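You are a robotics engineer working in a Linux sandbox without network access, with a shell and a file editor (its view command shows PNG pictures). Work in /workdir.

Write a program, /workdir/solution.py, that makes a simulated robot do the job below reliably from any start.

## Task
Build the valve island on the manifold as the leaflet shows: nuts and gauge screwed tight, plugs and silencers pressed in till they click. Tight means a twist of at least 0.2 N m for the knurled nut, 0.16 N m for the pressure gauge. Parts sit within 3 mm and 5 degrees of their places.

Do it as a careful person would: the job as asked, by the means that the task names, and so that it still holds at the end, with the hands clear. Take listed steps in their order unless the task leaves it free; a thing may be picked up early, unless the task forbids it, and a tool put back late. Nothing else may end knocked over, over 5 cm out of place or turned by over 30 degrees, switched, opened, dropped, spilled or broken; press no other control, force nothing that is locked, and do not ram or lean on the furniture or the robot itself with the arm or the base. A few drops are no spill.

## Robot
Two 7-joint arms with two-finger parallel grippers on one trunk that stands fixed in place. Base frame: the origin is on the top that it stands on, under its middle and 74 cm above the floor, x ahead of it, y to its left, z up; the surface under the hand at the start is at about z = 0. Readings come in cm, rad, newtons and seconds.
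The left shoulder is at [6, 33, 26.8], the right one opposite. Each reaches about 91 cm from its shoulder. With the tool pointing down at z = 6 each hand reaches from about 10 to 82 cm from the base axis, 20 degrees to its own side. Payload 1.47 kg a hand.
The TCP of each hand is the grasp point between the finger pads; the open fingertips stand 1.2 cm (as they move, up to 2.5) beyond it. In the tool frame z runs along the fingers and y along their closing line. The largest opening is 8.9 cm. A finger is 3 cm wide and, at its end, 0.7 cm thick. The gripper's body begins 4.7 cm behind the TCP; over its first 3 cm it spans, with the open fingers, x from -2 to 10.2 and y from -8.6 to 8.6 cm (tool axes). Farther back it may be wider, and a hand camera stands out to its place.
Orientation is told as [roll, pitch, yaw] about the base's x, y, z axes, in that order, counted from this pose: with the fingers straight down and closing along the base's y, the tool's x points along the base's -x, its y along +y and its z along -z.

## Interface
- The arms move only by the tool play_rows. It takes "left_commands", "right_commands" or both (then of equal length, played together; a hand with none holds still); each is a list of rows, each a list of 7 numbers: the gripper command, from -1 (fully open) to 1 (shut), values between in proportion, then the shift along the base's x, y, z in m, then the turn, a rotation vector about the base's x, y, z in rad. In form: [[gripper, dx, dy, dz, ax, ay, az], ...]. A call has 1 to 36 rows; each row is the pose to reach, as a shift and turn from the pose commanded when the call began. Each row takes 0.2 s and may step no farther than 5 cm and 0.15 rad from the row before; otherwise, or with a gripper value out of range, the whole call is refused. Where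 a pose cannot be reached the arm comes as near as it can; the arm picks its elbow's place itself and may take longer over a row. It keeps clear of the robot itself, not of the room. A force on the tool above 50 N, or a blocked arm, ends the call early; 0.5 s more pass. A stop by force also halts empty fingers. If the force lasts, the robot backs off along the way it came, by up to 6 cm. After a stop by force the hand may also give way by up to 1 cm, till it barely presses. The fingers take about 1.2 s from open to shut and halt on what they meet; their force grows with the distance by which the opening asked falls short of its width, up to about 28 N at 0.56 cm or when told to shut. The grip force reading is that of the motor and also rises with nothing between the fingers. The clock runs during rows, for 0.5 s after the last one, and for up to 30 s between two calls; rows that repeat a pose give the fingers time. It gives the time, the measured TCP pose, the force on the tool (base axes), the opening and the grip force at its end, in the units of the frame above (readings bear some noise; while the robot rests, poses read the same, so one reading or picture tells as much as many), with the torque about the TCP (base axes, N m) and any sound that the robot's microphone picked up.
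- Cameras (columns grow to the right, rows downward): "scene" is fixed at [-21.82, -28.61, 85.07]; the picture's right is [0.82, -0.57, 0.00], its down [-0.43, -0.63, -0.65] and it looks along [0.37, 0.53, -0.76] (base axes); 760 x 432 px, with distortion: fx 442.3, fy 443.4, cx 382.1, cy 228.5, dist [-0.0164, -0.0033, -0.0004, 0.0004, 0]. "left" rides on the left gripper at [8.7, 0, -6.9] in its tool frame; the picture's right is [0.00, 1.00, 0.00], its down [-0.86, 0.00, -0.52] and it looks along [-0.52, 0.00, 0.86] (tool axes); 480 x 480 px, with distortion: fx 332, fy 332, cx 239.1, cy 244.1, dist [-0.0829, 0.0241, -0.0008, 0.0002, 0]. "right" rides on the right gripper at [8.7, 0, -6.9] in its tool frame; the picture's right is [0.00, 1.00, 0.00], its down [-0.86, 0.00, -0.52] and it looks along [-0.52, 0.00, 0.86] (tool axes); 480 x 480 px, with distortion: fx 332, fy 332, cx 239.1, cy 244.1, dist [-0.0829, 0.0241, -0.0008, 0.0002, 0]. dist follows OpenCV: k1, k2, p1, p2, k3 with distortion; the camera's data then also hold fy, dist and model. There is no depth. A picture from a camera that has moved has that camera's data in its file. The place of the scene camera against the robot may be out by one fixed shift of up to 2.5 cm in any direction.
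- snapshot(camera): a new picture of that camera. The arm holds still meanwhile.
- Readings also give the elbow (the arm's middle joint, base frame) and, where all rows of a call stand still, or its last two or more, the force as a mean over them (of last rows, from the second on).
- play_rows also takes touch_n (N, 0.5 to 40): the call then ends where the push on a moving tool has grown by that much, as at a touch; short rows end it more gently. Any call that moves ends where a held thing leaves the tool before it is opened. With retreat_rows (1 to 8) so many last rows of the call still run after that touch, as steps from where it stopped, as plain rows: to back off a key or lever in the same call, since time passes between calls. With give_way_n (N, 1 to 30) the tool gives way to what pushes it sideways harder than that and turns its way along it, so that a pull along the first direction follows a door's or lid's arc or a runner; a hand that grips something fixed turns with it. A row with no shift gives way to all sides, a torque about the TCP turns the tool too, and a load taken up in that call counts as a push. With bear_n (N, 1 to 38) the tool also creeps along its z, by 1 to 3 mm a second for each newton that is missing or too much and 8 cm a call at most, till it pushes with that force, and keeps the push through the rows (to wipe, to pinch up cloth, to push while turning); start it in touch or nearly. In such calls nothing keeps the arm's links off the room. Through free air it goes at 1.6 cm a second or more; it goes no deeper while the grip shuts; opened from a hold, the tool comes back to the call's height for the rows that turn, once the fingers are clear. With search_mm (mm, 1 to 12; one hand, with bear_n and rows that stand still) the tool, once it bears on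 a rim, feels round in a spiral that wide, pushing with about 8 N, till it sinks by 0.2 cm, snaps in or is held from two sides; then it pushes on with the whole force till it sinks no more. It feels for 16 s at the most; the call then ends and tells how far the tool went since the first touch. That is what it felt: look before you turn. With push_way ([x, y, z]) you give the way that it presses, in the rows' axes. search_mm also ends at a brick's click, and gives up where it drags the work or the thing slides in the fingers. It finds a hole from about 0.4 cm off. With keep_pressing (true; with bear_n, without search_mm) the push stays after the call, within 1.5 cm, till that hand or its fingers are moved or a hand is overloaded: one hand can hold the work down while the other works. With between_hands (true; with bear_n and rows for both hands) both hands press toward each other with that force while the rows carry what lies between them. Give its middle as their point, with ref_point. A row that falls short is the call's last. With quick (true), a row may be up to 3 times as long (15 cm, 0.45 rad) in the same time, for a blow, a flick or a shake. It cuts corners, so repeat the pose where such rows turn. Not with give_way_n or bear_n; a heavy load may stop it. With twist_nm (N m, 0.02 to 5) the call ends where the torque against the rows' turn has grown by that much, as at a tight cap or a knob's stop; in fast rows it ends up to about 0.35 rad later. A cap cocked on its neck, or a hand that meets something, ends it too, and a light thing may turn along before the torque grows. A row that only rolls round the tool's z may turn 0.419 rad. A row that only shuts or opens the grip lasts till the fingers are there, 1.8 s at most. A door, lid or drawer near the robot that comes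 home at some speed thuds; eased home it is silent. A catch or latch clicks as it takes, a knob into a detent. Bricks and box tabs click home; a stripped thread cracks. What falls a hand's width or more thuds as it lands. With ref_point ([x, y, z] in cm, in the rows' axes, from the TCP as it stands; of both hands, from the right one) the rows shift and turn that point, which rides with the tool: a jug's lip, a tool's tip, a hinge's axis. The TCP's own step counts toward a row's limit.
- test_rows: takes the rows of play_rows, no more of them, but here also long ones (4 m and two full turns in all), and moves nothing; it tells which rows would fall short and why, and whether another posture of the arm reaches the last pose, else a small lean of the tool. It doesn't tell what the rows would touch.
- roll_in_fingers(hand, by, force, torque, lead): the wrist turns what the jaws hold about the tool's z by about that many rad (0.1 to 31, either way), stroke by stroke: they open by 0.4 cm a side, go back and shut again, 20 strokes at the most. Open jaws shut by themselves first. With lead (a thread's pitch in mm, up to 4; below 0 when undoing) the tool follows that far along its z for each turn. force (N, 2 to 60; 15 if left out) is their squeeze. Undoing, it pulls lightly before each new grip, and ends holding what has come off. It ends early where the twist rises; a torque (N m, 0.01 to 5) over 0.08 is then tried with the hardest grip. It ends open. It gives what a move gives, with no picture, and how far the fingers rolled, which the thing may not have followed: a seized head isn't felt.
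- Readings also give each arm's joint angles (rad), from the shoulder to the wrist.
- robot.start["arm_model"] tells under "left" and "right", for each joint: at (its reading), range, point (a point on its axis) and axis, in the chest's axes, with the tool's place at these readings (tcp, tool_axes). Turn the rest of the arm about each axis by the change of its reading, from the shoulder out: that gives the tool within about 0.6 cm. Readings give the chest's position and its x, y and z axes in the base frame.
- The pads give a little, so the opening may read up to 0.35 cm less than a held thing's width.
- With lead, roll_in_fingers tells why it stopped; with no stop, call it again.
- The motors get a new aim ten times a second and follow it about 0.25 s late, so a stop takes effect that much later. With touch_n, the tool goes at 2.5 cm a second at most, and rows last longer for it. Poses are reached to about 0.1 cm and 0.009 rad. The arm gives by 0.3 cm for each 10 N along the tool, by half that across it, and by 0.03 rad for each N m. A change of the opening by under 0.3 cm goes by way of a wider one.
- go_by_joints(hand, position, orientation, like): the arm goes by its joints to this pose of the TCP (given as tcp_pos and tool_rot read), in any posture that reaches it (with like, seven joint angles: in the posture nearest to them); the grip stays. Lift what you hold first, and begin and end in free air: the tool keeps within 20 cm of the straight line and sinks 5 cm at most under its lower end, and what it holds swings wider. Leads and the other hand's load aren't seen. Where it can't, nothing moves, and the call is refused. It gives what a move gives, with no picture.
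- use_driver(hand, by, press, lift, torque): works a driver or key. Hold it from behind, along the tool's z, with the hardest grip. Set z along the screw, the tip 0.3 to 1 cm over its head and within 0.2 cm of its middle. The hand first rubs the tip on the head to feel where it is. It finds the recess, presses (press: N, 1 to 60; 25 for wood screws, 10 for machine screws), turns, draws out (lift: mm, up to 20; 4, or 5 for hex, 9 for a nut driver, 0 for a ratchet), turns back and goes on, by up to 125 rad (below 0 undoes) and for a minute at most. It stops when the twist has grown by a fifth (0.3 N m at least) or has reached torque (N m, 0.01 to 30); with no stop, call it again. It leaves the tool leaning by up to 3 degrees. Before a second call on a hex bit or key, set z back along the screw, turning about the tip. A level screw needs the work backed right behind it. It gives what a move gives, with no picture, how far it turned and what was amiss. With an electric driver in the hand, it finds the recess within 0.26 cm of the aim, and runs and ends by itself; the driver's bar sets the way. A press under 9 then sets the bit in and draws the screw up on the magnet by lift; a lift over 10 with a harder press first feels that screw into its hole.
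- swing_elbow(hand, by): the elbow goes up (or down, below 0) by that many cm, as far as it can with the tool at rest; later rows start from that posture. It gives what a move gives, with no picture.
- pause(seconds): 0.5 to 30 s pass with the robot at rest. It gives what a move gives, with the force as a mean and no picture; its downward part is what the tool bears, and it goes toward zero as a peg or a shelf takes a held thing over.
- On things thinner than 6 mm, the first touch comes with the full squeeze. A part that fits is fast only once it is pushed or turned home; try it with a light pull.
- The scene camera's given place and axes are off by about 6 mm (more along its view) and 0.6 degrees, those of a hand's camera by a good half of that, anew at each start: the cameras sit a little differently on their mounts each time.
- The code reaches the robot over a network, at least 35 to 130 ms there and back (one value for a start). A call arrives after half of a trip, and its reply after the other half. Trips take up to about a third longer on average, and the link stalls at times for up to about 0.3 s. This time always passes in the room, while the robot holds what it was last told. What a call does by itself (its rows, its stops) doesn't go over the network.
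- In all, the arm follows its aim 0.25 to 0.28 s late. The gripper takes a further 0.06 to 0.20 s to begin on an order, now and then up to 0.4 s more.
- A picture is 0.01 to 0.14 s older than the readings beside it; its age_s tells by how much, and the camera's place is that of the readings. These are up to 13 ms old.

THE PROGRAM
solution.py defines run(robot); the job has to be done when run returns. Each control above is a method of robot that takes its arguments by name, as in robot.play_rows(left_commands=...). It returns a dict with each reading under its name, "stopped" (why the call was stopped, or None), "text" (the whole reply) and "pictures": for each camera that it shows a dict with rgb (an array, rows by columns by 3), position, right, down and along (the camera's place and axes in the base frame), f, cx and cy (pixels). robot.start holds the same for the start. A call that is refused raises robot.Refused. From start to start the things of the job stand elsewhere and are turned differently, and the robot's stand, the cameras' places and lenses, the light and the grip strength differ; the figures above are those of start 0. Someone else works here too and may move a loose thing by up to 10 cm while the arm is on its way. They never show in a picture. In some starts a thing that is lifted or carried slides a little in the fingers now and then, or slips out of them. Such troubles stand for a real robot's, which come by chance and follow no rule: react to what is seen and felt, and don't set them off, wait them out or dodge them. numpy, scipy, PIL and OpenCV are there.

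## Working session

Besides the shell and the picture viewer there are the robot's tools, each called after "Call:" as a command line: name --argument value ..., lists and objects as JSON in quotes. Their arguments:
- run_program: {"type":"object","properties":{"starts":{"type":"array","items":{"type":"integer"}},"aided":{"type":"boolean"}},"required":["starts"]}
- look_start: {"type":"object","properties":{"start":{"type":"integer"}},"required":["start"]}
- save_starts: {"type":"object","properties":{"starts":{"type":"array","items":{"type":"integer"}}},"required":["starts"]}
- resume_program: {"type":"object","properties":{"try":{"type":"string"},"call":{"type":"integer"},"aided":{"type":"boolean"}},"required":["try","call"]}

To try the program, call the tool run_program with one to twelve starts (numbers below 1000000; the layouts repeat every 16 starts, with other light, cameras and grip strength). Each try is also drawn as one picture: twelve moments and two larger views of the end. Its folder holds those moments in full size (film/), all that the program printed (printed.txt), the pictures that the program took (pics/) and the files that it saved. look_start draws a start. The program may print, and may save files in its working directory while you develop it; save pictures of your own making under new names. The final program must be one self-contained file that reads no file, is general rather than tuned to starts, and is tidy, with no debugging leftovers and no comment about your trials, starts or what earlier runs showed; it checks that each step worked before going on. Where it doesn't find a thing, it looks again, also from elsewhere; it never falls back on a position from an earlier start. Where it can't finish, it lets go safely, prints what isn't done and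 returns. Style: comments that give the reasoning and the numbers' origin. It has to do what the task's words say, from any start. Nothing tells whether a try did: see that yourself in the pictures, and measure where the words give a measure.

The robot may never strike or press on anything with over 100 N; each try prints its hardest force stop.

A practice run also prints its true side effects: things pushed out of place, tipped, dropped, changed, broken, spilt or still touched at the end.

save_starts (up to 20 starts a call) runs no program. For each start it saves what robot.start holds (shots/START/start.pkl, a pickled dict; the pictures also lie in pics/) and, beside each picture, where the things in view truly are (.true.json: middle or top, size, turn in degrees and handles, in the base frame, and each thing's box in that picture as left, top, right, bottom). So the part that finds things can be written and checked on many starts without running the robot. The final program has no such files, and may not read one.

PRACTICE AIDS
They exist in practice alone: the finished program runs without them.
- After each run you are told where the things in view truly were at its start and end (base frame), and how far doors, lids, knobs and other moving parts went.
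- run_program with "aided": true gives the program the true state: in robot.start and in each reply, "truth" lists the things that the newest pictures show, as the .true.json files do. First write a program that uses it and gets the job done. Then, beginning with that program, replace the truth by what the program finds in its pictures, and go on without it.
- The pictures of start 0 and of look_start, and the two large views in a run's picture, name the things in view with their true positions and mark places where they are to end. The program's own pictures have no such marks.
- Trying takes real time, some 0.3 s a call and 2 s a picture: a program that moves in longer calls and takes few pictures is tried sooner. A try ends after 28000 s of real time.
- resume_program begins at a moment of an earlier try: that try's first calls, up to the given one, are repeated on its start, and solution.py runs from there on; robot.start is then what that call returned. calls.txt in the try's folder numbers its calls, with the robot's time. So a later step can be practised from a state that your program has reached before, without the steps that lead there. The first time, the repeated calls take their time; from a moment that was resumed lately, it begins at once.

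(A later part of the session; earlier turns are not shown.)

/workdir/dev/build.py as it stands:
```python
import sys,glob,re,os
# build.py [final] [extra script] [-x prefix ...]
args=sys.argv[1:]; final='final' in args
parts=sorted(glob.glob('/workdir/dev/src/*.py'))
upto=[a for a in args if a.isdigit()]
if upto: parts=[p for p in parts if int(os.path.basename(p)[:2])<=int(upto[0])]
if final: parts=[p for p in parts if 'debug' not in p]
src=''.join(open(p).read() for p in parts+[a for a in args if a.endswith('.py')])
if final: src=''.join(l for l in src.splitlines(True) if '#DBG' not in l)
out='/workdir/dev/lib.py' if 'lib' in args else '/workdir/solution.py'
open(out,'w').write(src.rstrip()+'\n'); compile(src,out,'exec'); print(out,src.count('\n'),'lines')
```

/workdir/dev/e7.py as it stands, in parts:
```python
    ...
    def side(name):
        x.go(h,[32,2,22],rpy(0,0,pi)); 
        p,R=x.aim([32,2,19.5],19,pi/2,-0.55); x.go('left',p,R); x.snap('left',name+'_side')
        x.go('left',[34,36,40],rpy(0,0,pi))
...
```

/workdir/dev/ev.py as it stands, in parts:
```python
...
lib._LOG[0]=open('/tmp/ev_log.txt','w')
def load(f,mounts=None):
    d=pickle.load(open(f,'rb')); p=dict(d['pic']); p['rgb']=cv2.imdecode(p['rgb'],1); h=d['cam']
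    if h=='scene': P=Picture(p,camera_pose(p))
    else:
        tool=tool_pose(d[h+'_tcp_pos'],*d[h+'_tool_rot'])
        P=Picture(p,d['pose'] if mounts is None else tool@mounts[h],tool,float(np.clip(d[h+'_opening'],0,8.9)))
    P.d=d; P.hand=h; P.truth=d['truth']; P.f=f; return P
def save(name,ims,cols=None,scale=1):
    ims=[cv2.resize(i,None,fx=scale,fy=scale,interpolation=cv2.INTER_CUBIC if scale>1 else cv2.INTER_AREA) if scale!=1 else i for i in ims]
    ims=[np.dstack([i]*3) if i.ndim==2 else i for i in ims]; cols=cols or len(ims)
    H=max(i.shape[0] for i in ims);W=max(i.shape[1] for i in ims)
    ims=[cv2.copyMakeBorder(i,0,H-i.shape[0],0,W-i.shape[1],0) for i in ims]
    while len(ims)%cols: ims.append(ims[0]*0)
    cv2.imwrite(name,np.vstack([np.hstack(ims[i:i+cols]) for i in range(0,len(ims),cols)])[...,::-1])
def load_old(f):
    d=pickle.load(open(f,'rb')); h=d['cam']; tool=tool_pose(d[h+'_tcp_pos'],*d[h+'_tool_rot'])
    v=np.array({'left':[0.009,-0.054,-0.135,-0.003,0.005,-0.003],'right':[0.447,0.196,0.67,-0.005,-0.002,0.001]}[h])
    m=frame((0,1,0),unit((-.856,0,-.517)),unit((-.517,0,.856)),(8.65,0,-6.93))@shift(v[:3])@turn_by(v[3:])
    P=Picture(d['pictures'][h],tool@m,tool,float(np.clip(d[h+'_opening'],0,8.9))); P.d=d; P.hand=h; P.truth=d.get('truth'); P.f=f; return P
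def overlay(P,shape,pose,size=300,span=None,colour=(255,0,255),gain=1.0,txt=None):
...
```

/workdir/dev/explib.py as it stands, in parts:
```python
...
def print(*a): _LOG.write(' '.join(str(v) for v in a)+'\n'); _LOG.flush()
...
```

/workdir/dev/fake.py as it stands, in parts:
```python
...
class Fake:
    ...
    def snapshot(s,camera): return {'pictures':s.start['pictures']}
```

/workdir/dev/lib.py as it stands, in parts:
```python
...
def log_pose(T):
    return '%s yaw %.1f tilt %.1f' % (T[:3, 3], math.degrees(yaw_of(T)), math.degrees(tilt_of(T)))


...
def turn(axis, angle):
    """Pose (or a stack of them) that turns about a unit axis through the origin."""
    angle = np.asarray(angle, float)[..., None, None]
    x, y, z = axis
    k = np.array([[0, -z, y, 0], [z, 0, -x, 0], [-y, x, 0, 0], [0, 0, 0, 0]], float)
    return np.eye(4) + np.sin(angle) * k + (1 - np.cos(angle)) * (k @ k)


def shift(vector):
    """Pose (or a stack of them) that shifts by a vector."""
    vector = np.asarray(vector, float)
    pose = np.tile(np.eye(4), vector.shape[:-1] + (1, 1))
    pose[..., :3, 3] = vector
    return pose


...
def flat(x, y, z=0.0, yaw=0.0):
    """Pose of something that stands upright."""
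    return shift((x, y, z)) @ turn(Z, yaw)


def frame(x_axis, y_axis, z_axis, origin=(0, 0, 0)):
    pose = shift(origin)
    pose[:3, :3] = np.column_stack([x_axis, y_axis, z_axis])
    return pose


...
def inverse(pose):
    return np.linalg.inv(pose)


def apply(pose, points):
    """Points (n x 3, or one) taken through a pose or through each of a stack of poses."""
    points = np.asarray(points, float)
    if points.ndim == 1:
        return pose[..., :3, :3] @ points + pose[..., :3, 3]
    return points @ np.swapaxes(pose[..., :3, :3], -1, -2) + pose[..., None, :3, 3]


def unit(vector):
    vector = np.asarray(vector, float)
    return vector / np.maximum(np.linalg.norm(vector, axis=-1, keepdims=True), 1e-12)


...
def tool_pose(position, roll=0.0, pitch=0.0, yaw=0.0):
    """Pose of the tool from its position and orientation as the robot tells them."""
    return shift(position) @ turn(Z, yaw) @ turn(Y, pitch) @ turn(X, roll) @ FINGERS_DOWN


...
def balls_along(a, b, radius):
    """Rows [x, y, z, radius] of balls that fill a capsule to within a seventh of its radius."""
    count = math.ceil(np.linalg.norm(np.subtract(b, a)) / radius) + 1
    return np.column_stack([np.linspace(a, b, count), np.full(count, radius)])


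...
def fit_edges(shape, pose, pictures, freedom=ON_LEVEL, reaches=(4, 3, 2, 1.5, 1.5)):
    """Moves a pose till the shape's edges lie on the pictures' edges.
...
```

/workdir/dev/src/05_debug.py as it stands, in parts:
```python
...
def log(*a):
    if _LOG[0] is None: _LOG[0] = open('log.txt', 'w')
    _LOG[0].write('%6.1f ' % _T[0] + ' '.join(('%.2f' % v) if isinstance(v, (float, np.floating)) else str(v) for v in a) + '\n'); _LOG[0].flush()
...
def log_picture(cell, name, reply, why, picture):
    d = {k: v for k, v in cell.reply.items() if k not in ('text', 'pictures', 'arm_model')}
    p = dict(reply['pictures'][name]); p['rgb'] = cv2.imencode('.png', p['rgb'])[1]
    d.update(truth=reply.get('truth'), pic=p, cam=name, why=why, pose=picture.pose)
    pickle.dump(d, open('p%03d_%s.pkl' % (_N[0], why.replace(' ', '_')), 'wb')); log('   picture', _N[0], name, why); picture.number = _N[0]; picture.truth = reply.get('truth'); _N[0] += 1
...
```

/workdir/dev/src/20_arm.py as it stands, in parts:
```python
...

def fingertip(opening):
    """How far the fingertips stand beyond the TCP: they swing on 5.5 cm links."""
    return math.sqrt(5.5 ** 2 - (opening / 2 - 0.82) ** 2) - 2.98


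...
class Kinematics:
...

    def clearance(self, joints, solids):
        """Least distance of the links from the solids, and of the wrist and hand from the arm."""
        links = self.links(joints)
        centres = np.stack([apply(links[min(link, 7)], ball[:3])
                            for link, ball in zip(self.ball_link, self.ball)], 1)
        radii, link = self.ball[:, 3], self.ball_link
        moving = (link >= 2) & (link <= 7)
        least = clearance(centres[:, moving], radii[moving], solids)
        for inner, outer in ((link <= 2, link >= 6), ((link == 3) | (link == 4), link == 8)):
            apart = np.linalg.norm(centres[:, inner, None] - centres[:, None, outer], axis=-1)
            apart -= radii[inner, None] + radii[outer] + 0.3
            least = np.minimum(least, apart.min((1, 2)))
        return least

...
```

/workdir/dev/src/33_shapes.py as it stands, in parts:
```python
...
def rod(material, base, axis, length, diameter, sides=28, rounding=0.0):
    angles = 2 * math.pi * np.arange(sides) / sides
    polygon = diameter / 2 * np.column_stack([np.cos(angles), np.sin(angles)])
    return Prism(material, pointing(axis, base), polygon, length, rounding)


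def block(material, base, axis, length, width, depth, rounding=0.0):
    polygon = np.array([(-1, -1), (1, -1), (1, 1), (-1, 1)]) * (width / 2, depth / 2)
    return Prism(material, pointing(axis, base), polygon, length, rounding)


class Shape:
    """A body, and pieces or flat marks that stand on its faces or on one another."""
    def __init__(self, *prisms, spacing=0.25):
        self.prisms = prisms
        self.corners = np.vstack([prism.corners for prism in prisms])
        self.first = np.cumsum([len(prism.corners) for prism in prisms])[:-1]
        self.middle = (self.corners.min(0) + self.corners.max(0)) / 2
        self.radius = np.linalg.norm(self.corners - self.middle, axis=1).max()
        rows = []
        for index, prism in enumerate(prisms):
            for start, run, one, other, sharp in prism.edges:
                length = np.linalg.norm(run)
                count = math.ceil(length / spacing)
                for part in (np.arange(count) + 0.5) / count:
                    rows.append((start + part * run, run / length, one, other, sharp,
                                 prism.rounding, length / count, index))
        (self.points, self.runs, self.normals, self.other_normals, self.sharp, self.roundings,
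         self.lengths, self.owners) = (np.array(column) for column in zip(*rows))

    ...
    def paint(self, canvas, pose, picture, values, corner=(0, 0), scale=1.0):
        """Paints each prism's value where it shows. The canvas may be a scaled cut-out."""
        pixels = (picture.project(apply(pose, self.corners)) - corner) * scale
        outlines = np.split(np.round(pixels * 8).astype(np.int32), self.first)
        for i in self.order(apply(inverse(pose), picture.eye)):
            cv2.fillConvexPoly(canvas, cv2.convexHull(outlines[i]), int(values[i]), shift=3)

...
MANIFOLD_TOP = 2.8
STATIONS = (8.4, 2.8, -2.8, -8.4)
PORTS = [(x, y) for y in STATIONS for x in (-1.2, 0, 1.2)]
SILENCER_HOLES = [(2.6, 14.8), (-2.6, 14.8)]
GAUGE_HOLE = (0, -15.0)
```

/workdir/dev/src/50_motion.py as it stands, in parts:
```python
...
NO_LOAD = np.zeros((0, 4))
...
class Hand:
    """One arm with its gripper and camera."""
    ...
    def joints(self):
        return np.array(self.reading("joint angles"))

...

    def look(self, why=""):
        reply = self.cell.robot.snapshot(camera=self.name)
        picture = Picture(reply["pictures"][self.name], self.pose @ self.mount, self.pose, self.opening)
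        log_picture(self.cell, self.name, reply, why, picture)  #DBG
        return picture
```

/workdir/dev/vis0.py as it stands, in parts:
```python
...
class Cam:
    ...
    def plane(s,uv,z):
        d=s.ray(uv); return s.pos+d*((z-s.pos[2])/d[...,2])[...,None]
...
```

View /tmp/a.png

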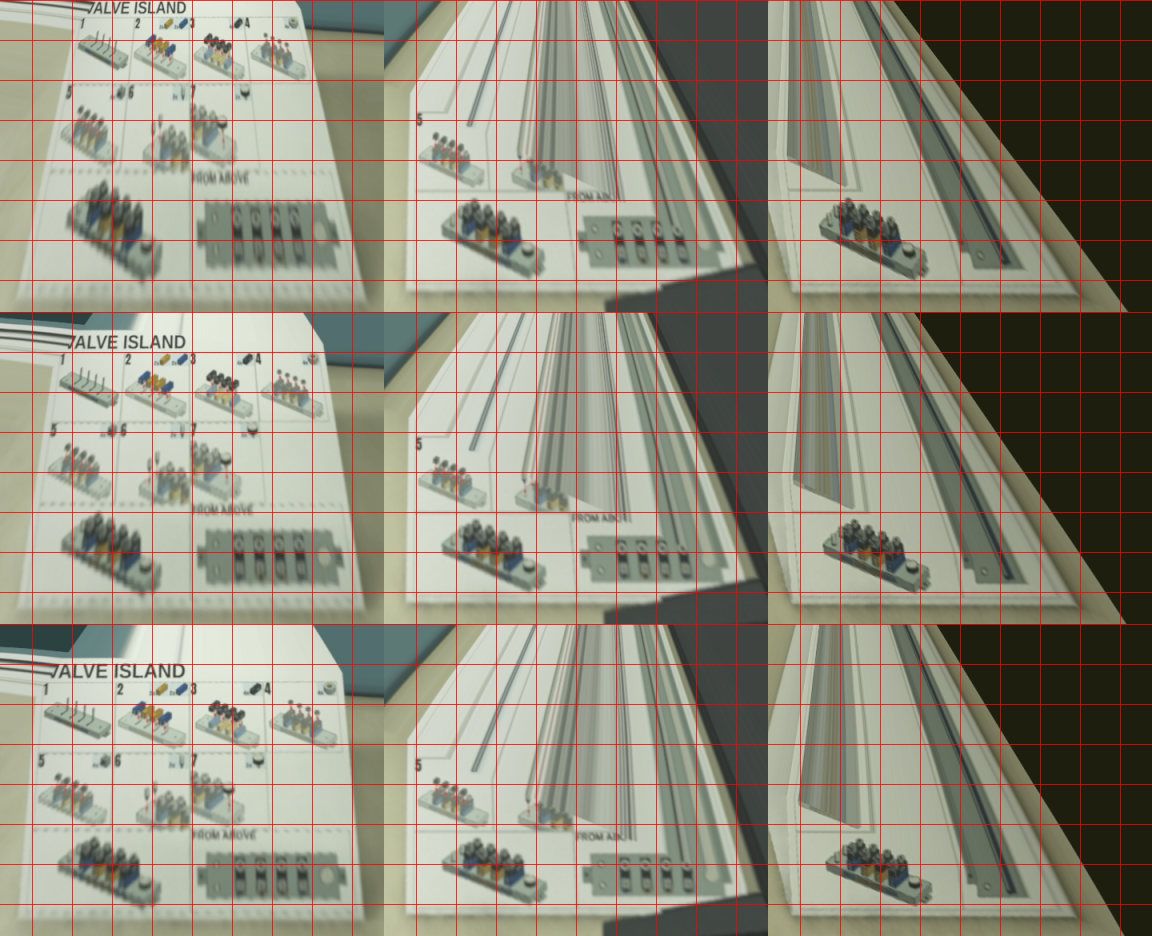

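View /tmp/b.png

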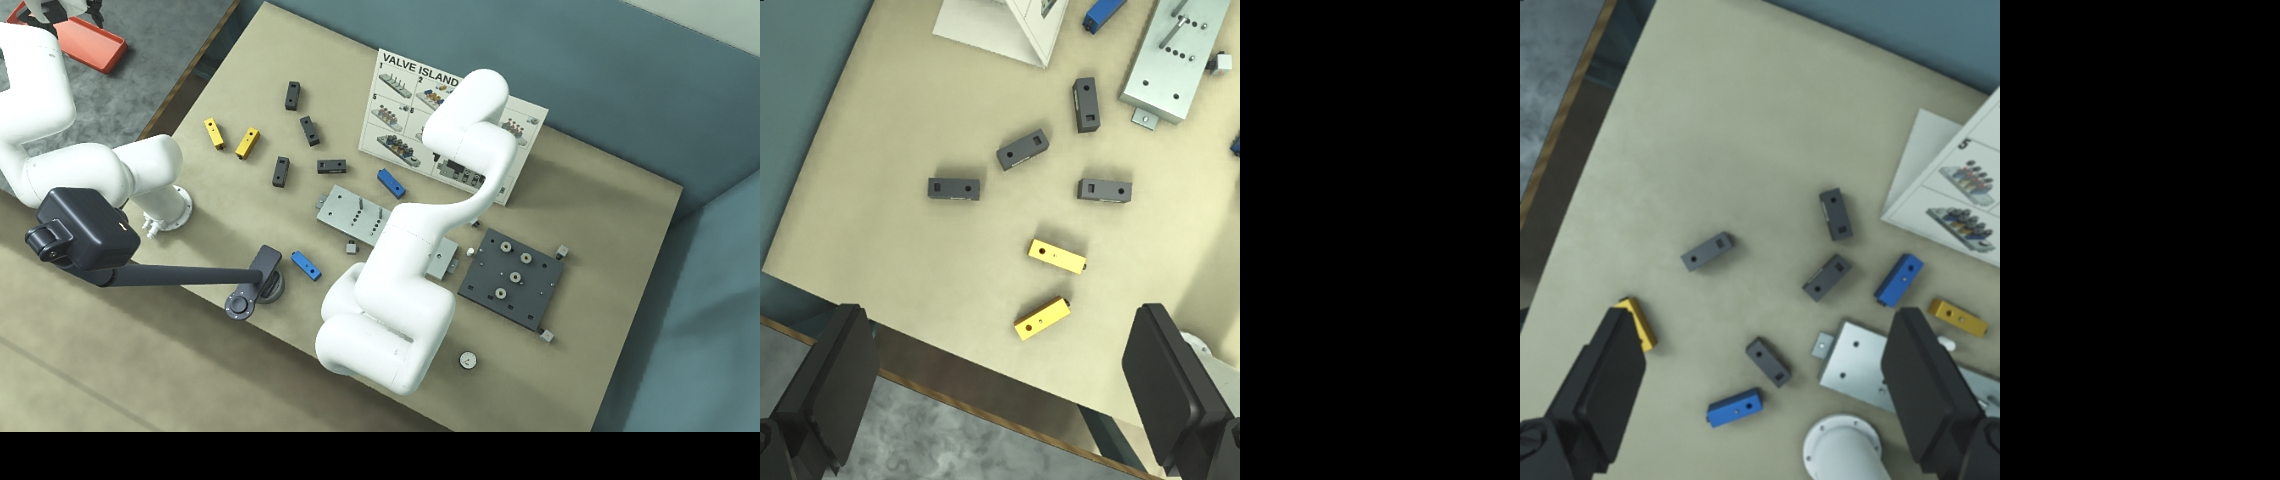

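```bash
cd /workdir; cat > dev/src/30_picture.py <<'EOF'
# --------------------------------------------------------------------------------------
# Pictures
# --------------------------------------------------------------------------------------
# Logarithms of red, green and blue to lightness, yellowness and greenness.
OPPONENTS = np.array([[1 / 3, 1, -0.5], [1 / 3, 0, 1], [1 / 3, -1, -0.5]], np.float32)

# The corners of a solid that just encloses the ball of radius 1.
BALL = 1.13 * unit([corner for corner in itertools.product((-1, 0, 1), repeat=3) if any(corner)])


def camera_pose(data):
    pose = frame(data["right"], data["down"], data["along"], data["position"])
    pose[:3, :3] = Rotation.from_matrix(pose[:3, :3]).as_matrix()
    return pose


def sample(image, pixels):
    """An image's values between its pixels."""
    pixels = np.asarray(pixels, np.float32)
    rows = pixels if pixels.ndim == 3 else pixels.reshape(1, -1, 2)
    values = cv2.remap(image, rows, None, cv2.INTER_LINEAR, borderMode=cv2.BORDER_REPLICATE)
    return values.reshape(pixels.shape[:-1] + image.shape[2:])


class Picture:
    """A hand camera's picture with its pose and lens, and the pixels that the robot leaves clear."""

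    def __init__(self, data, tool, mount):
        self.rgb, self.tool, self.pose = data["rgb"], tool, tool @ mount
        self.focal = np.array([data["f"], data.get("fy", data["f"])])
        self.centre = np.array([data["cx"], data["cy"]])
        self.distortion = np.array(data.get("dist", np.zeros(5)), float)
        self.clear = np.zeros(self.rgb.shape[:2], np.uint8)
        self.clear[2:-30, 2:-2] = 1  # the gripper's body shows in the last rows
        # In logarithms a contrast is the same in light and in shade; the 20 keeps grain down.
        self.tones = np.log(self.rgb.astype(np.float32) + 20)

    @property
    def eye(self):
        return self.pose[:3, 3]

    def project(self, points):
        """Pixels of points in the base frame; far outside the picture for those behind it."""
        own = (np.asarray(points) - self.eye) @ self.pose[:3, :3]
        depth = np.maximum(own[..., 2], 1e-3)
        x, y = own[..., 0] / depth, own[..., 1] / depth
        r2 = np.minimum(x * x + y * y, 2.0)  # the lens formula folds back beyond the picture
        k1, k2, p1, p2, k3 = self.distortion
        radial = 1 + r2 * (k1 + r2 * (k2 + r2 * k3))
        bent = np.stack([x * radial + 2 * p1 * x * y + p2 * (r2 + 2 * x * x),
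                         y * radial + 2 * p2 * x * y + p1 * (r2 + 2 * y * y)], -1)
        return np.clip(self.centre + self.focal * bent, -2e4, 2e4)

    def on_level(self, pixels, height):
        """Where the rays through these pixels meet a level plane."""
        pixels = np.asarray(pixels, float)
        lens = np.array([[self.focal[0], 0, self.centre[0]], [0, self.focal[1], self.centre[1]],
                         [0, 0, 1]])
        straight = cv2.undistortPoints(pixels.reshape(-1, 1, 2), lens, self.distortion)[:, 0]
        rays = np.column_stack([straight, np.ones(len(straight))]) @ self.pose[:3, :3].T
        points = self.eye + rays * ((height - self.eye[2]) / np.minimum(rays[:, 2:], -1e-3))
        return points.reshape(pixels.shape[:-1] + (3,))

    def level_view(self, low, high, height, step):
        """Pixels that show a grid (x down, y across) on a level plane, and the grid's points."""
        x, y = np.meshgrid(*(np.arange(a, b, step) for a, b in zip(low, high)), indexing="ij")
        points = np.stack([x, y, np.full_like(x, height)], -1).astype(np.float32)
        return self.project(points), points

    def shows(self, pixels):
        return sample(self.clear, pixels) > 0

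    def scale_at(self, point):
        """Pixels to the cm at a point."""
        return self.focal[0] / max((point - self.eye) @ self.pose[:3, 2], 1.0)

    def hide(self, balls):
        """Marks the pixels behind some balls (rows of x, y, z and radius) as not clear."""
        corners = balls[:, None, :3] + balls[:, None, 3:] * BALL
        depths = (corners - self.eye) @ self.pose[:3, 2]
        for outline, depth in zip(self.project(corners), depths):
            if (depth > 1.0).sum() > 13:
                hull = cv2.convexHull(np.round(outline[depth > 1.0]).astype(np.int32))
                cv2.fillConvexPoly(self.clear, hull, 0)

    def balance(self, likely, last):
        """Takes all colours relative to the table's nearby, which rids them of the camera's
        cast and exposure and of broad shadows.

        `likely` marks pixels that should show the table. Returns the table's colour; where
        too little of it shows, that is the `last` one of this camera.
        """
        colours = cv2.GaussianBlur(self.tones, (0, 0), 0.7) @ OPPONENTS
        small, likely = colours[2::4, 2::4], (likely & (self.clear > 0))[2::4, 2::4]
        table = last
        if likely.mean() > 0.04 or last is None:
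            # The table is the yellowest of the broad surfaces: close in on it from that side.
            chosen = small[likely if likely.any() else ~likely]
            table = chosen[np.argsort(chosen[:, 1])[int(0.7 * len(chosen))]]
            for _ in range(4):
                table = np.median(chosen[np.abs(chosen - table)[:, 1] < 0.07], 0)
        nearby = np.broadcast_to(table, small.shape)
        for spread in ((0.6, 0.09, 0.05), (0.3, 0.05, 0.03)):
            weight = likely * np.exp(-0.5 * (((small - nearby) / spread) ** 2).sum(-1))
            total = cv2.GaussianBlur(np.dstack([weight[..., None] * (small - table), weight]), (0, 0), 6)
            nearby = table + total[..., :3] / (total[..., 3:] + 0.01)
        self.colours = colours - cv2.resize(nearby.astype(np.float32), colours.shape[1::-1])
        return table


EOF
python - <<'EOF'
p='/workdir/dev/src/20_arm.py'; s=open(p).read()
s=s.replace('''def fingertip(''','''MAST_BALLS = np.vstack([
    balls_along((0, 0, 1), (0, 0, 3), 5.0), balls_along((0, 0, 4), (0, 0, 8), 3.8),
    balls_along((-10, 0, 9.5), (5, 0, 9.5), 3.3), balls_along((-0.3, 0, 10.6), (-21, 0, 80), 2.4)])
FOOT_BALLS = np.array([(6 + 4.6 * math.cos(a), y + 4.6 * math.sin(a), 0.5, 2.0)
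                       for a in np.arange(16) * math.pi / 8 for y in (-33, 33)]
                      + [(x, y, 3, 3.0) for x in (-3, 0) for y in (-33, 33)])


def fingertip(''')
s=s.replace('''    def clearance(self, joints, solids):
        """Least distance of the links from the solids, and of the wrist and hand from the arm."""
        links = self.links(joints)
        centres = np.stack([apply(links[min(link, 7)], ball[:3])
                            for link, ball in zip(self.ball_link, self.ball)], 1)
''','''    def centres(self, joints):
        """Where the balls that fill the links are, for n sets of joint angles (n x m x 3)."""
        links = self.links(joints)
        return np.concatenate([apply(links[min(link, 7)], self.ball[self.ball_link == link, :3])
                               for link in range(9)], 1)

    def clearance(self, joints, solids):
        """Least distance of the links from the solids, and of the wrist and hand from the arm."""
        centres = self.centres(joints)
''')
open(p,'w').write(s)
p='/workdir/dev/src/50_motion.py'; s=open(p).read()
a=s.index("    def look(self")
s=s[:a]+'''    def look(self, why=""):
        """A picture from where the hand is, with the robot's own body marked in it."""
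        reply = self.cell.robot.snapshot(camera=self.name)
        picture = Picture(reply["pictures"][self.name], self.pose, self.mount)
        log_picture(self.cell, self.name, reply, why, picture)  #DBG
        self.hide_robot(picture)
        return picture

    def hide_robot(self, picture):
        picture.hide(np.vstack([MAST_BALLS, FOOT_BALLS]))
        for hand in self.cell.hands:
            arm, balls = hand.arm, hand.balls()
            links = np.column_stack([arm.centres(hand.joints[None])[0], arm.ball[:, 3] + 0.3])
            picture.hide(links[arm.ball_link < (6 if hand is self else 9)])
            picture.hide(np.column_stack([apply(hand.pose, balls[:, :3]), balls[:, 3] + 0.08]))


'''
open(p,'w').write(s)
p='/workdir/dev/src/05_debug.py'; s=open(p).read()
s=s.replace("why=why, pose=picture.pose)","why=why, pose=picture.pose, load=[h.load for h in cell.hands])")
open(p,'w').write(s)
s=open('/workdir/dev/ev.py').read()
a=s.index("def load(f"); b=s.index("def save(")
s=s[:a]+'''class Stub: pass
_cells={}
def cell_for(f):
    dd=os.path.dirname(f)
    if dd not in _cells:
        c=Stub(); c.robot=Stub(); c.robot.start=c.reply=pickle.load(open(dd+'/start.pkl','rb')); c.hands=[Hand(c,'left'),Hand(c,'right')]; _cells[dd]=c
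    return _cells[dd]
def load(f,mounts=None,mask=True):
    d=pickle.load(open(f,'rb')); p=dict(d['pic']); p['rgb']=cv2.imdecode(p['rgb'],1); h=d['cam']
    if h=='scene': P=Picture(p,camera_pose(p),np.eye(4))
    else:
        tool=tool_pose(d[h+'_tcp_pos'],*d[h+'_tool_rot'])
        P=Picture(p,tool,inverse(tool)@d['pose'] if mounts is None else mounts[h])
        if mask:
            c=cell_for(f); c.reply=d
            for hd,l in zip(c.hands,d.get('load',[NO_LOAD]*2)): hd.load=l
            c.hands[h=='right'].hide_robot(P)
    P.d=d; P.hand=h; P.truth=d['truth']; P.f=f; return P
'''+s[b:]
s=s.replace("P=Picture(d['pictures'][h],tool@m,tool,float(np.clip(d[h+'_opening'],0,8.9)))","P=Picture(d['pictures'][h],tool,m)")
open('/workdir/dev/ev.py','w').write(s)
EOF
python dev/build.py lib; cat > /tmp/t5.py <<'EOF'
import sys; sys.path.insert(0,'/workdir/dev')
from ev import *
cal=pickle.load(open('/tmp/cal15.pkl','rb'))
ims=[]
for k,n in [(16,2),(18,1),(26,1),(23,3),(20,3),(19,2)]:
    t=time.time(); P=load('/workdir/runs/015_start%d/p%03d_over.pkl'%(k,n),cal[k][1]); t1=time.time()
    g=P.on_level(np.dstack(np.meshgrid(np.arange(480.),np.arange(480.))),0); t2=time.time()
    print(P.balance((g[...,0]>0)&(g[...,0]<55)&(abs(g[...,1])<42),None),t1-t,t2-t1,time.time()-t2)
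    im=P.rgb.copy(); im[P.clear==0]=im[P.clear==0]//2+np.array([100,0,0],np.uint8)
    c=np.clip(128+P.colours*(110,300,600),0,255).astype(np.uint8)
    ims.append(np.vstack([im,np.dstack([c[...,1]]*3)]))
save('/tmp/a.png',ims,6,0.66)
EOF
python /tmp/t5.py
```

```text
/workdir/dev/lib.py 1003 lines
[5.17 0.03 0.1 ] 0.017998456954956055 0.03345751762390137 0.0146331787109375
[5.35 0.17 0.09] 0.01282191276550293 0.031141042709350586 0.009966135025024414
[5.04 0.12 0.1 ] 0.012385368347167969 0.024731159210205078 0.009924650192260742
[5.09 0.11 0.12] 0.013722658157348633 0.022983312606811523 0.01051473617553711
[5.06 0.16 0.11] 0.014325380325317383 0.024646997451782227 0.011008977890014648
[5.27 0.18 0.11] 0.012992620468139648 0.024065732955932617 0.010642528533935547
```

View /tmp/a.png

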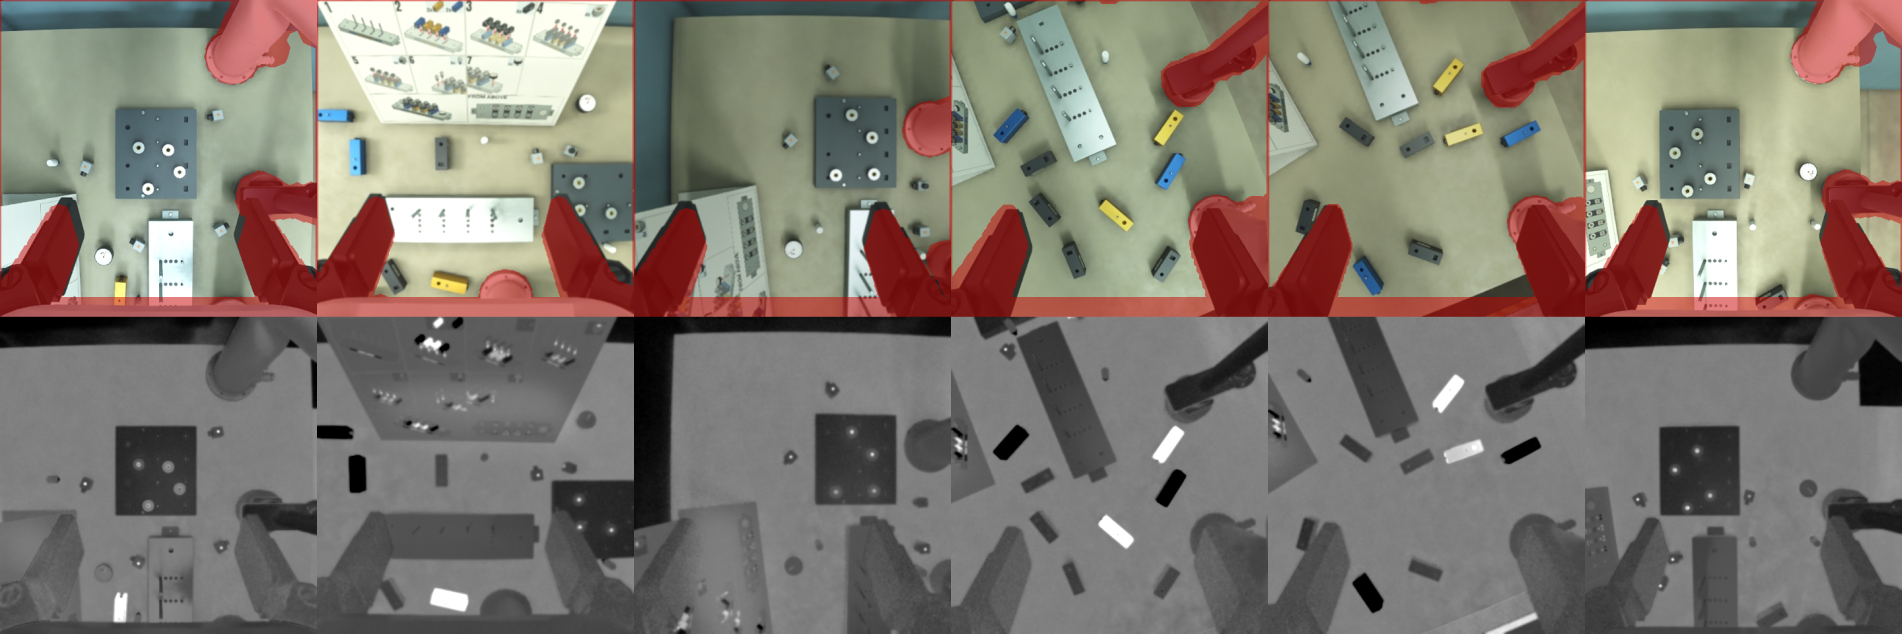

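```bash
cd /workdir; cat >> dev/src/33_shapes.py <<'EOF'
MANIFOLD_SHAPE = Shape(block("metal", (0, -0.2, 0), Z, MANIFOLD_TOP, 10.4, 35.6),
                       *(block("metal", (0, y - 0.2, 0.3), y * Y, 2.4, 0.6, 3.8) for y in (-17.8, 17.8)),
                       *(rod("steel", (2.4, y, MANIFOLD_TOP), Z, 7.0, 0.8) for y in STATIONS),
                       *(rod("steel", (x, y, MANIFOLD_TOP), Z, 0, 1.1)
                         for x, y in PORTS + SILENCER_HOLES + [GAUGE_HOLE]), spacing=1.0)
PLATE_TOP = 2.0
PLATE_SHAPE = Shape(block("plate", (0, 0, 0), Z, PLATE_TOP, 19.0, 21.0), spacing=1.0)
CARD = turn(Y, 0.52)  # the leaflet leans back from its lower edge
LEAFLET_SHAPE = Shape(block("paper", (0, 0, 0), CARD[:3, 2], 30.2, 0.1, 42.6), spacing=1.5)


EOF
cat > dev/src/32_colours.py <<'EOF'
# Lightness, yellowness and greenness of each material against the table: (mean, spread).
MATERIALS = {
    "table": ((0.0, 0.0, 0.0), (0.15, 0.02, 0.012)),
    "shade": ((-0.4, -0.02, 0.0), (0.25, 0.03, 0.02)),
    "paper": ((0.15, -0.09, -0.02), (0.2, 0.04, 0.02)),
    "plate": ((-0.7, -0.3, -0.04), (0.3, 0.05, 0.03)),
    "metal": ((0.2, -0.2, -0.03), (0.3, 0.05, 0.03)),
    "steel": ((-0.4, -0.2, -0.03), (0.5, 0.1, 0.03)),
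    "white": ((0.25, -0.17, -0.04), (0.25, 0.04, 0.03)),
    "grey": ((-0.2, -0.22, -0.03), (0.3, 0.05, 0.03)),
    "black": ((-0.9, -0.2, -0.05), (0.3, 0.06, 0.03)),
    "hole": ((-1.1, -0.15, -0.05), (0.4, 0.3, 0.08)),
    "gold": ((-0.1, 0.65, 0.1), (0.3, 0.25, 0.1)),
    "blue": ((-0.4, -0.95, 0.0), (0.3, 0.25, 0.08)),
    "orange": ((-0.3, 0.5, -0.1), (0.3, 0.3, 0.08)),
}
MATERIAL = {name: index for index, name in enumerate(MATERIALS)}
UNKNOWN = len(MATERIALS)


def material_costs(colours):
    """Minus the log likelihood of each colour for each material (rows x columns x materials)."""
    costs = []
    for mean, spread in MATERIALS.values():
        off = (colours - np.float32(mean)) / np.float32(spread)
        costs.append(4 * np.log1p(np.einsum("...i,...i", off, off) / 8) + float(np.log(spread).sum()))
    costs[MATERIAL["table"]] = np.minimum(costs[MATERIAL["table"]], costs[MATERIAL["shade"]] + 0.5)
    return np.stack(costs, -1)


EOF
cat > dev/src/39_match.py <<'EOF'
# --------------------------------------------------------------------------------------
# Recognising things by their colours
# --------------------------------------------------------------------------------------
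class Evidence:
    """By how much each material explains each pixel better than what is expected there."""

    def __init__(self, picture, expected):
        self.picture = picture
        known = (expected != UNKNOWN) & (picture.clear > 0)
        present = np.take_along_axis(picture.costs, np.where(known, expected, 0)[..., None], 2)
        self.gains = np.clip(present - picture.costs, -4, 4) * known[..., None]

    def cut_out(self, point, radius, scale):
        """The gains round a point, scaled; and the pixel at that cut-out's corner."""
        half = math.ceil(radius * self.picture.scale_at(point) * scale)
        corner = self.picture.project(point) - half / scale
        size = round((2 * half + 1) / scale)
        left, top = np.clip(np.round(corner + 0.5 - 0.5 / scale), -size, 480).astype(int)
        window = np.zeros((size, size, len(MATERIALS)), np.float32)
        inside = self.gains[max(top, 0):max(top + size, 0), max(left, 0):max(left + size, 0)]
        window[max(-top, 0):, max(-left, 0):][:inside.shape[0], :inside.shape[1]] = inside
        layers = [cv2.resize(window[..., i:i + 4], (2 * half + 1,) * 2, interpolation=cv2.INTER_AREA)
                  for i in range(0, len(MATERIALS), 4)]
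        return np.dstack(layers), corner

    def score(self, shape, pose):
        """How much a shape at a pose would explain, and how much of it shows (both in cm2)."""
        canvas = np.full_like(self.picture.clear, UNKNOWN)
        shape.paint(canvas, pose, self.picture, shape.materials)
        rows, columns = np.nonzero((canvas != UNKNOWN) & (self.picture.clear > 0))
        area = self.picture.scale_at(apply(pose, shape.middle)) ** -2
        return self.gains[rows, columns, canvas[rows, columns]].sum() * area, len(rows) * area

    def match(self, shape, poses, pixel, reach):
        """Slides each of some poses on its level, within `reach` cm of where it shows at a pixel.

        Returns (score, pose) for the best place of each.
        """
        picture = self.picture
        middles = apply(poses, shape.middle)
        aims = np.array([picture.on_level(pixel, height) for height in middles[:, 2]])
        poses, density = shift(aims - middles) @ poses, picture.scale_at(aims[0])
        scale = min(1.0, 16 / (shape.radius * density))  # 32 pixels across tell enough
        gains, corner = self.cut_out(aims[0], 1.5 * shape.radius + reach, scale)
        size, steps = len(gains), math.ceil(reach * density * scale)
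        slides = np.mgrid[-steps:steps + 1, -steps:steps + 1].reshape(2, -1).T
        jumps = (slides @ (size, 1)) * len(MATERIALS)
        found = []
        for pose, aim in zip(poses, aims):
            canvas = np.full((size - 2 * steps,) * 2, UNKNOWN, np.uint8)
            shape.paint(canvas, pose, picture, shape.materials, corner + steps / scale, scale)
            rows, columns = np.nonzero(canvas != UNKNOWN)
            index = ((rows + steps) * size + columns + steps) * len(MATERIALS) + canvas[rows, columns]
            scores = gains.ravel()[jumps[:, None] + index].sum(1)
            there = picture.on_level(pixel + slides[scores.argmax(), ::-1] / scale, aim[2])
            found.append((scores.max() / (scale * density) ** 2, shift(there - aim) @ pose))
        return found


def find_fixture(shape, yaws, evidences):
    """The pose of a large thing on the table that the pictures together support best."""
    def total(pose):
        return sum(evidence.score(shape, pose)[0] for evidence in evidences)

    candidates = []
    for evidence in evidences:
        likeness = cv2.blur(evidence.gains[..., shape.materials[0]], (61, 61))
        pixel = np.array(np.unravel_index(likeness.argmax(), likeness.shape)[::-1], float)
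        if likeness.max() > 0.5:
            for reach in (0.7 * shape.radius, 0.2 * shape.radius):
                pose = max(evidence.match(shape, turn(Z, yaws), pixel, reach), key=lambda m: m[0])[1]
                pixel = evidence.picture.project(apply(pose, shape.middle))
            candidates.append(pose)
    if not candidates:
        return None
    pose = max(candidates, key=total)
    best = total(pose)
    for step in (4, 2, 1, 1):  # the perspective shifts with the place, so climb in all pictures
        for change in itertools.chain(*[np.vstack([np.eye(3), -np.eye(3)]) * step] * 3):
            trial = pose @ flat(change[0], change[1], 0, change[2] / shape.radius)
            if total(trial) > best:
                pose, best = trial, total(trial)
    pictures = [evidence.picture for evidence in evidences]
    pose, support = fit_edges(shape, pose, pictures, reaches=(8, 5, 3, 2, 2))
    return pose if support > 0.2 else None


EOF
python - <<'EOF'
p='/workdir/dev/src/33_shapes.py'; s=open(p).read()
s=s.replace("        self.prisms = prisms\n","        self.prisms = prisms\n        self.materials = [MATERIAL[prism.material] for prism in prisms]\n")
open(p,'w').write(s)
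p='/workdir/dev/src/30_picture.py'; s=open(p).read()
s=s.replace("        return table\n","        self.costs = material_costs(self.colours)\n        return table\n")
s=s.replace("((0.6, 0.09, 0.05), (0.3, 0.05, 0.03))","((0.6, 0.04, 0.04), (0.3, 0.03, 0.03))")
s=s.replace('''    def level_view(''','''    def ground(self):
        """For each fourth pixel, the point of the table's plane that it looks at."""
        height, width = self.clear.shape
        return self.on_level(np.dstack(np.meshgrid(np.arange(2, width, 4), np.arange(2, height, 4))), 0)

    def level_view(''')
open(p,'w').write(s)
EOF
cat > dev/src/40_room.py <<'EOF'
# --------------------------------------------------------------------------------------
# What is known of the room
# --------------------------------------------------------------------------------------
MAP_LOW, MAP_HIGH = np.array([-20, -110]), np.array([110, 110])  # the map has cells of 1 cm


class Room:
    """The table, the fixed things on it and the parts, as the pictures have shown them."""

    def __init__(self, right_limit):
        self.bare = np.zeros(MAP_HIGH - MAP_LOW, np.uint8)  # cells seen to be table
        self.table = self.bare.copy()  # all within their outline
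        self.table[-MAP_LOW[0]:55 - MAP_LOW[0], -42 - MAP_LOW[1]:42 - MAP_LOW[1]] = 1
        self.right_limit, self.far_limit = right_limit, 62.0
        self.manifold = self.plate = self.leaflet = None
        self.parts = []

    def on_table(self, points):
        return sample(self.table, np.round(points[..., 1::-1] - MAP_LOW[::-1])) > 0

    def map_table(self, picture):
        """Adds the table that a picture shows. Walls may stand anywhere beyond its edge."""
        pixels, _ = picture.level_view(MAP_LOW, MAP_HIGH, 0, 1)
        like = ((picture.costs.argmin(-1) <= MATERIAL["shade"]) & (picture.colours[..., 0] > -0.5)
                & (np.abs(picture.colours[..., 1:]) < (0.06, 0.035)).all(-1))
        cells = (sample(like.astype(np.uint8), np.round(pixels)) > 0) & picture.shows(pixels)
        self.bare |= cv2.morphologyEx(cells.astype(np.uint8), cv2.MORPH_OPEN, np.ones((5, 5)))
        _, labels = cv2.connectedComponents(self.bare)
        attached = np.isin(labels, labels[(self.table > 0) & (self.bare > 0)])
        if attached.any():
            cv2.fillConvexPoly(self.table, cv2.convexHull(cv2.findNonZero(attached.astype(np.uint8))), 1)
            cells = np.argwhere(attached) + MAP_LOW
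            self.right_limit = min(self.right_limit, cells[:, 1].min())
            self.far_limit = max(self.far_limit, cells[:, 0].max())

    def fixtures(self):
        return [(shape, pose) for shape, pose in ((LEAFLET_SHAPE, self.leaflet), (PLATE_SHAPE, self.plate),
                                                  (MANIFOLD_SHAPE, self.manifold)) if pose is not None]

    def expected(self, picture, parts=()):
        """The material that each pixel should show, with these parts in the room."""
        ground = cv2.erode(self.on_table(picture.ground()).astype(np.uint8), np.ones((3, 3)))
        canvas = np.where(ground, MATERIAL["table"], UNKNOWN).astype(np.uint8).repeat(4, 0).repeat(4, 1)
        for shape, pose in self.fixtures():
            shape.paint(canvas, pose, picture, shape.materials)
        for part in sorted(parts, key=lambda part: -np.linalg.norm(part.middle - picture.eye)):
            part.kind.shape.paint(canvas, part.pose, picture, part.kind.shape.materials)
        return canvas


EOF
python dev/build.py lib; cat > /tmp/t6.py <<'EOF'
import sys; sys.path.insert(0,'/workdir/dev')
from ev import *
cal=pickle.load(open('/tmp/cal15.pkl','rb'))
ims=[]; out={}
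for k in range(16,27):
    Ps=[load(f,cal[k][1] if k!=21 else None) for f in sorted(glob.glob('/workdir/runs/015_start%d/p*over.pkl'%k))]; t=time.time()
    R=Room(-46.5); last={}
    for i in (1,0,2,3,4,5):
        P=Ps[i]; last[P.hand]=P.balance(R.expected(P)==0,last.get(P.hand)); R.map_table(P)
    R.manifold=m=cal[k][0]
    R.plate=find_fixture(PLATE_SHAPE,np.arange(0,math.pi,0.13),[Evidence(P,R.expected(P)) for P in Ps])
    R.leaflet=find_fixture(LEAFLET_SHAPE,np.arange(-0.8,0.81,0.1),[Evidence(P,R.expected(P)) for P in Ps])
    c=np.argwhere(R.table)+MAP_LOW
    print(k,'%.1fs'%(time.time()-t),'table',c.min(0)-m[:2,3],c.max(0)-m[:2,3],'plate',log_pose(inverse(m)@R.plate)[:-9],'leaf',log_pose(inverse(m)@R.leaflet)[:-9] if R.leaflet is not None else None)
    out[k]=R
    if k in(16,18,20,22,26):
      for P in (Ps[1],Ps[2],Ps[3]):
        im=P.rgb.copy(); e=R.expected(P); im[cv2.morphologyEx(e,cv2.MORPH_GRADIENT,np.ones((2,2)))>0]=(255,0,255); ims.append(im)
pickle.dump(out,open('/tmp/room15.pkl','wb'))
save('/tmp/a.png',ims,5,0.8)
EOF
rm /tmp/a.png; python /tmp/t6.py
```

```text
/workdir/dev/lib.py 1188 lines
16 2.1s table [-36.97 -69.01] [47.03 64.99] plate [  3.52 -33.55   0.  ] yaw -180.0 leaf [22.71 -2.78  0.  ] yaw 1.3
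17 1.8s table [-46.02 -65.02] [47.98 64.98] plate [  3.57 -33.55   0.  ] yaw 0.0 leaf [19.37 -3.69  0.  ] yaw 5.3
18 1.8s table [-44.96 -64.07] [48.04 64.93] plate [  3.65 -33.57   0.  ] yaw 0.1 leaf [22.85 -2.95  0.  ] yaw -0.5
19 1.9s table [-47.15 -68.91] [47.85 64.09] plate [  3.46 -33.49   0.  ] yaw 0.2 leaf [24.42 -9.25  0.  ] yaw 7.6
20 1.8s table [-45.99 -63.96] [47.01 65.04] plate [  3.62 -33.46   0.  ] yaw -180.0 leaf [24.01 -4.2   0.  ] yaw 9.0
21 1.8s table [-46.13 -69.  ] [46.87 65.  ] plate [  3.99 -33.64   0.  ] yaw 179.3 leaf [23.15 -6.5   0.  ] yaw -12.2
22 2.1s table [-46.04 -63.94] [46.96 73.06] plate [  3.57 -33.39   0.  ] yaw 0.1 leaf [ 22.04 -10.87   0.  ] yaw 0.3
23 1.8s table [-46.03 -64.03] [46.97 72.97] plate [  3.5  -33.49   0.  ] yaw -0.2 leaf [23.65 -9.8   0.  ] yaw -0.3
24 1.7s table [-46.11 -64.98] [47.89 73.02] plate [  3.4  -33.53   0.  ] yaw -0.1 leaf [21.64 -9.92  0.  ] yaw 6.9
25 1.8s table [-40.27 -65.07] [47.73 64.93] plate [  3.37 -33.74   0.  ] yaw 179.4 leaf [24.36 -5.    0.  ] yaw -1.4
26 1.8s table [-40.09 -63.98] [46.91 65.02] plate [  3.51 -33.46   0.  ] yaw 180.0 leaf [24.61 -2.39  0.  ] yaw 6.1
```

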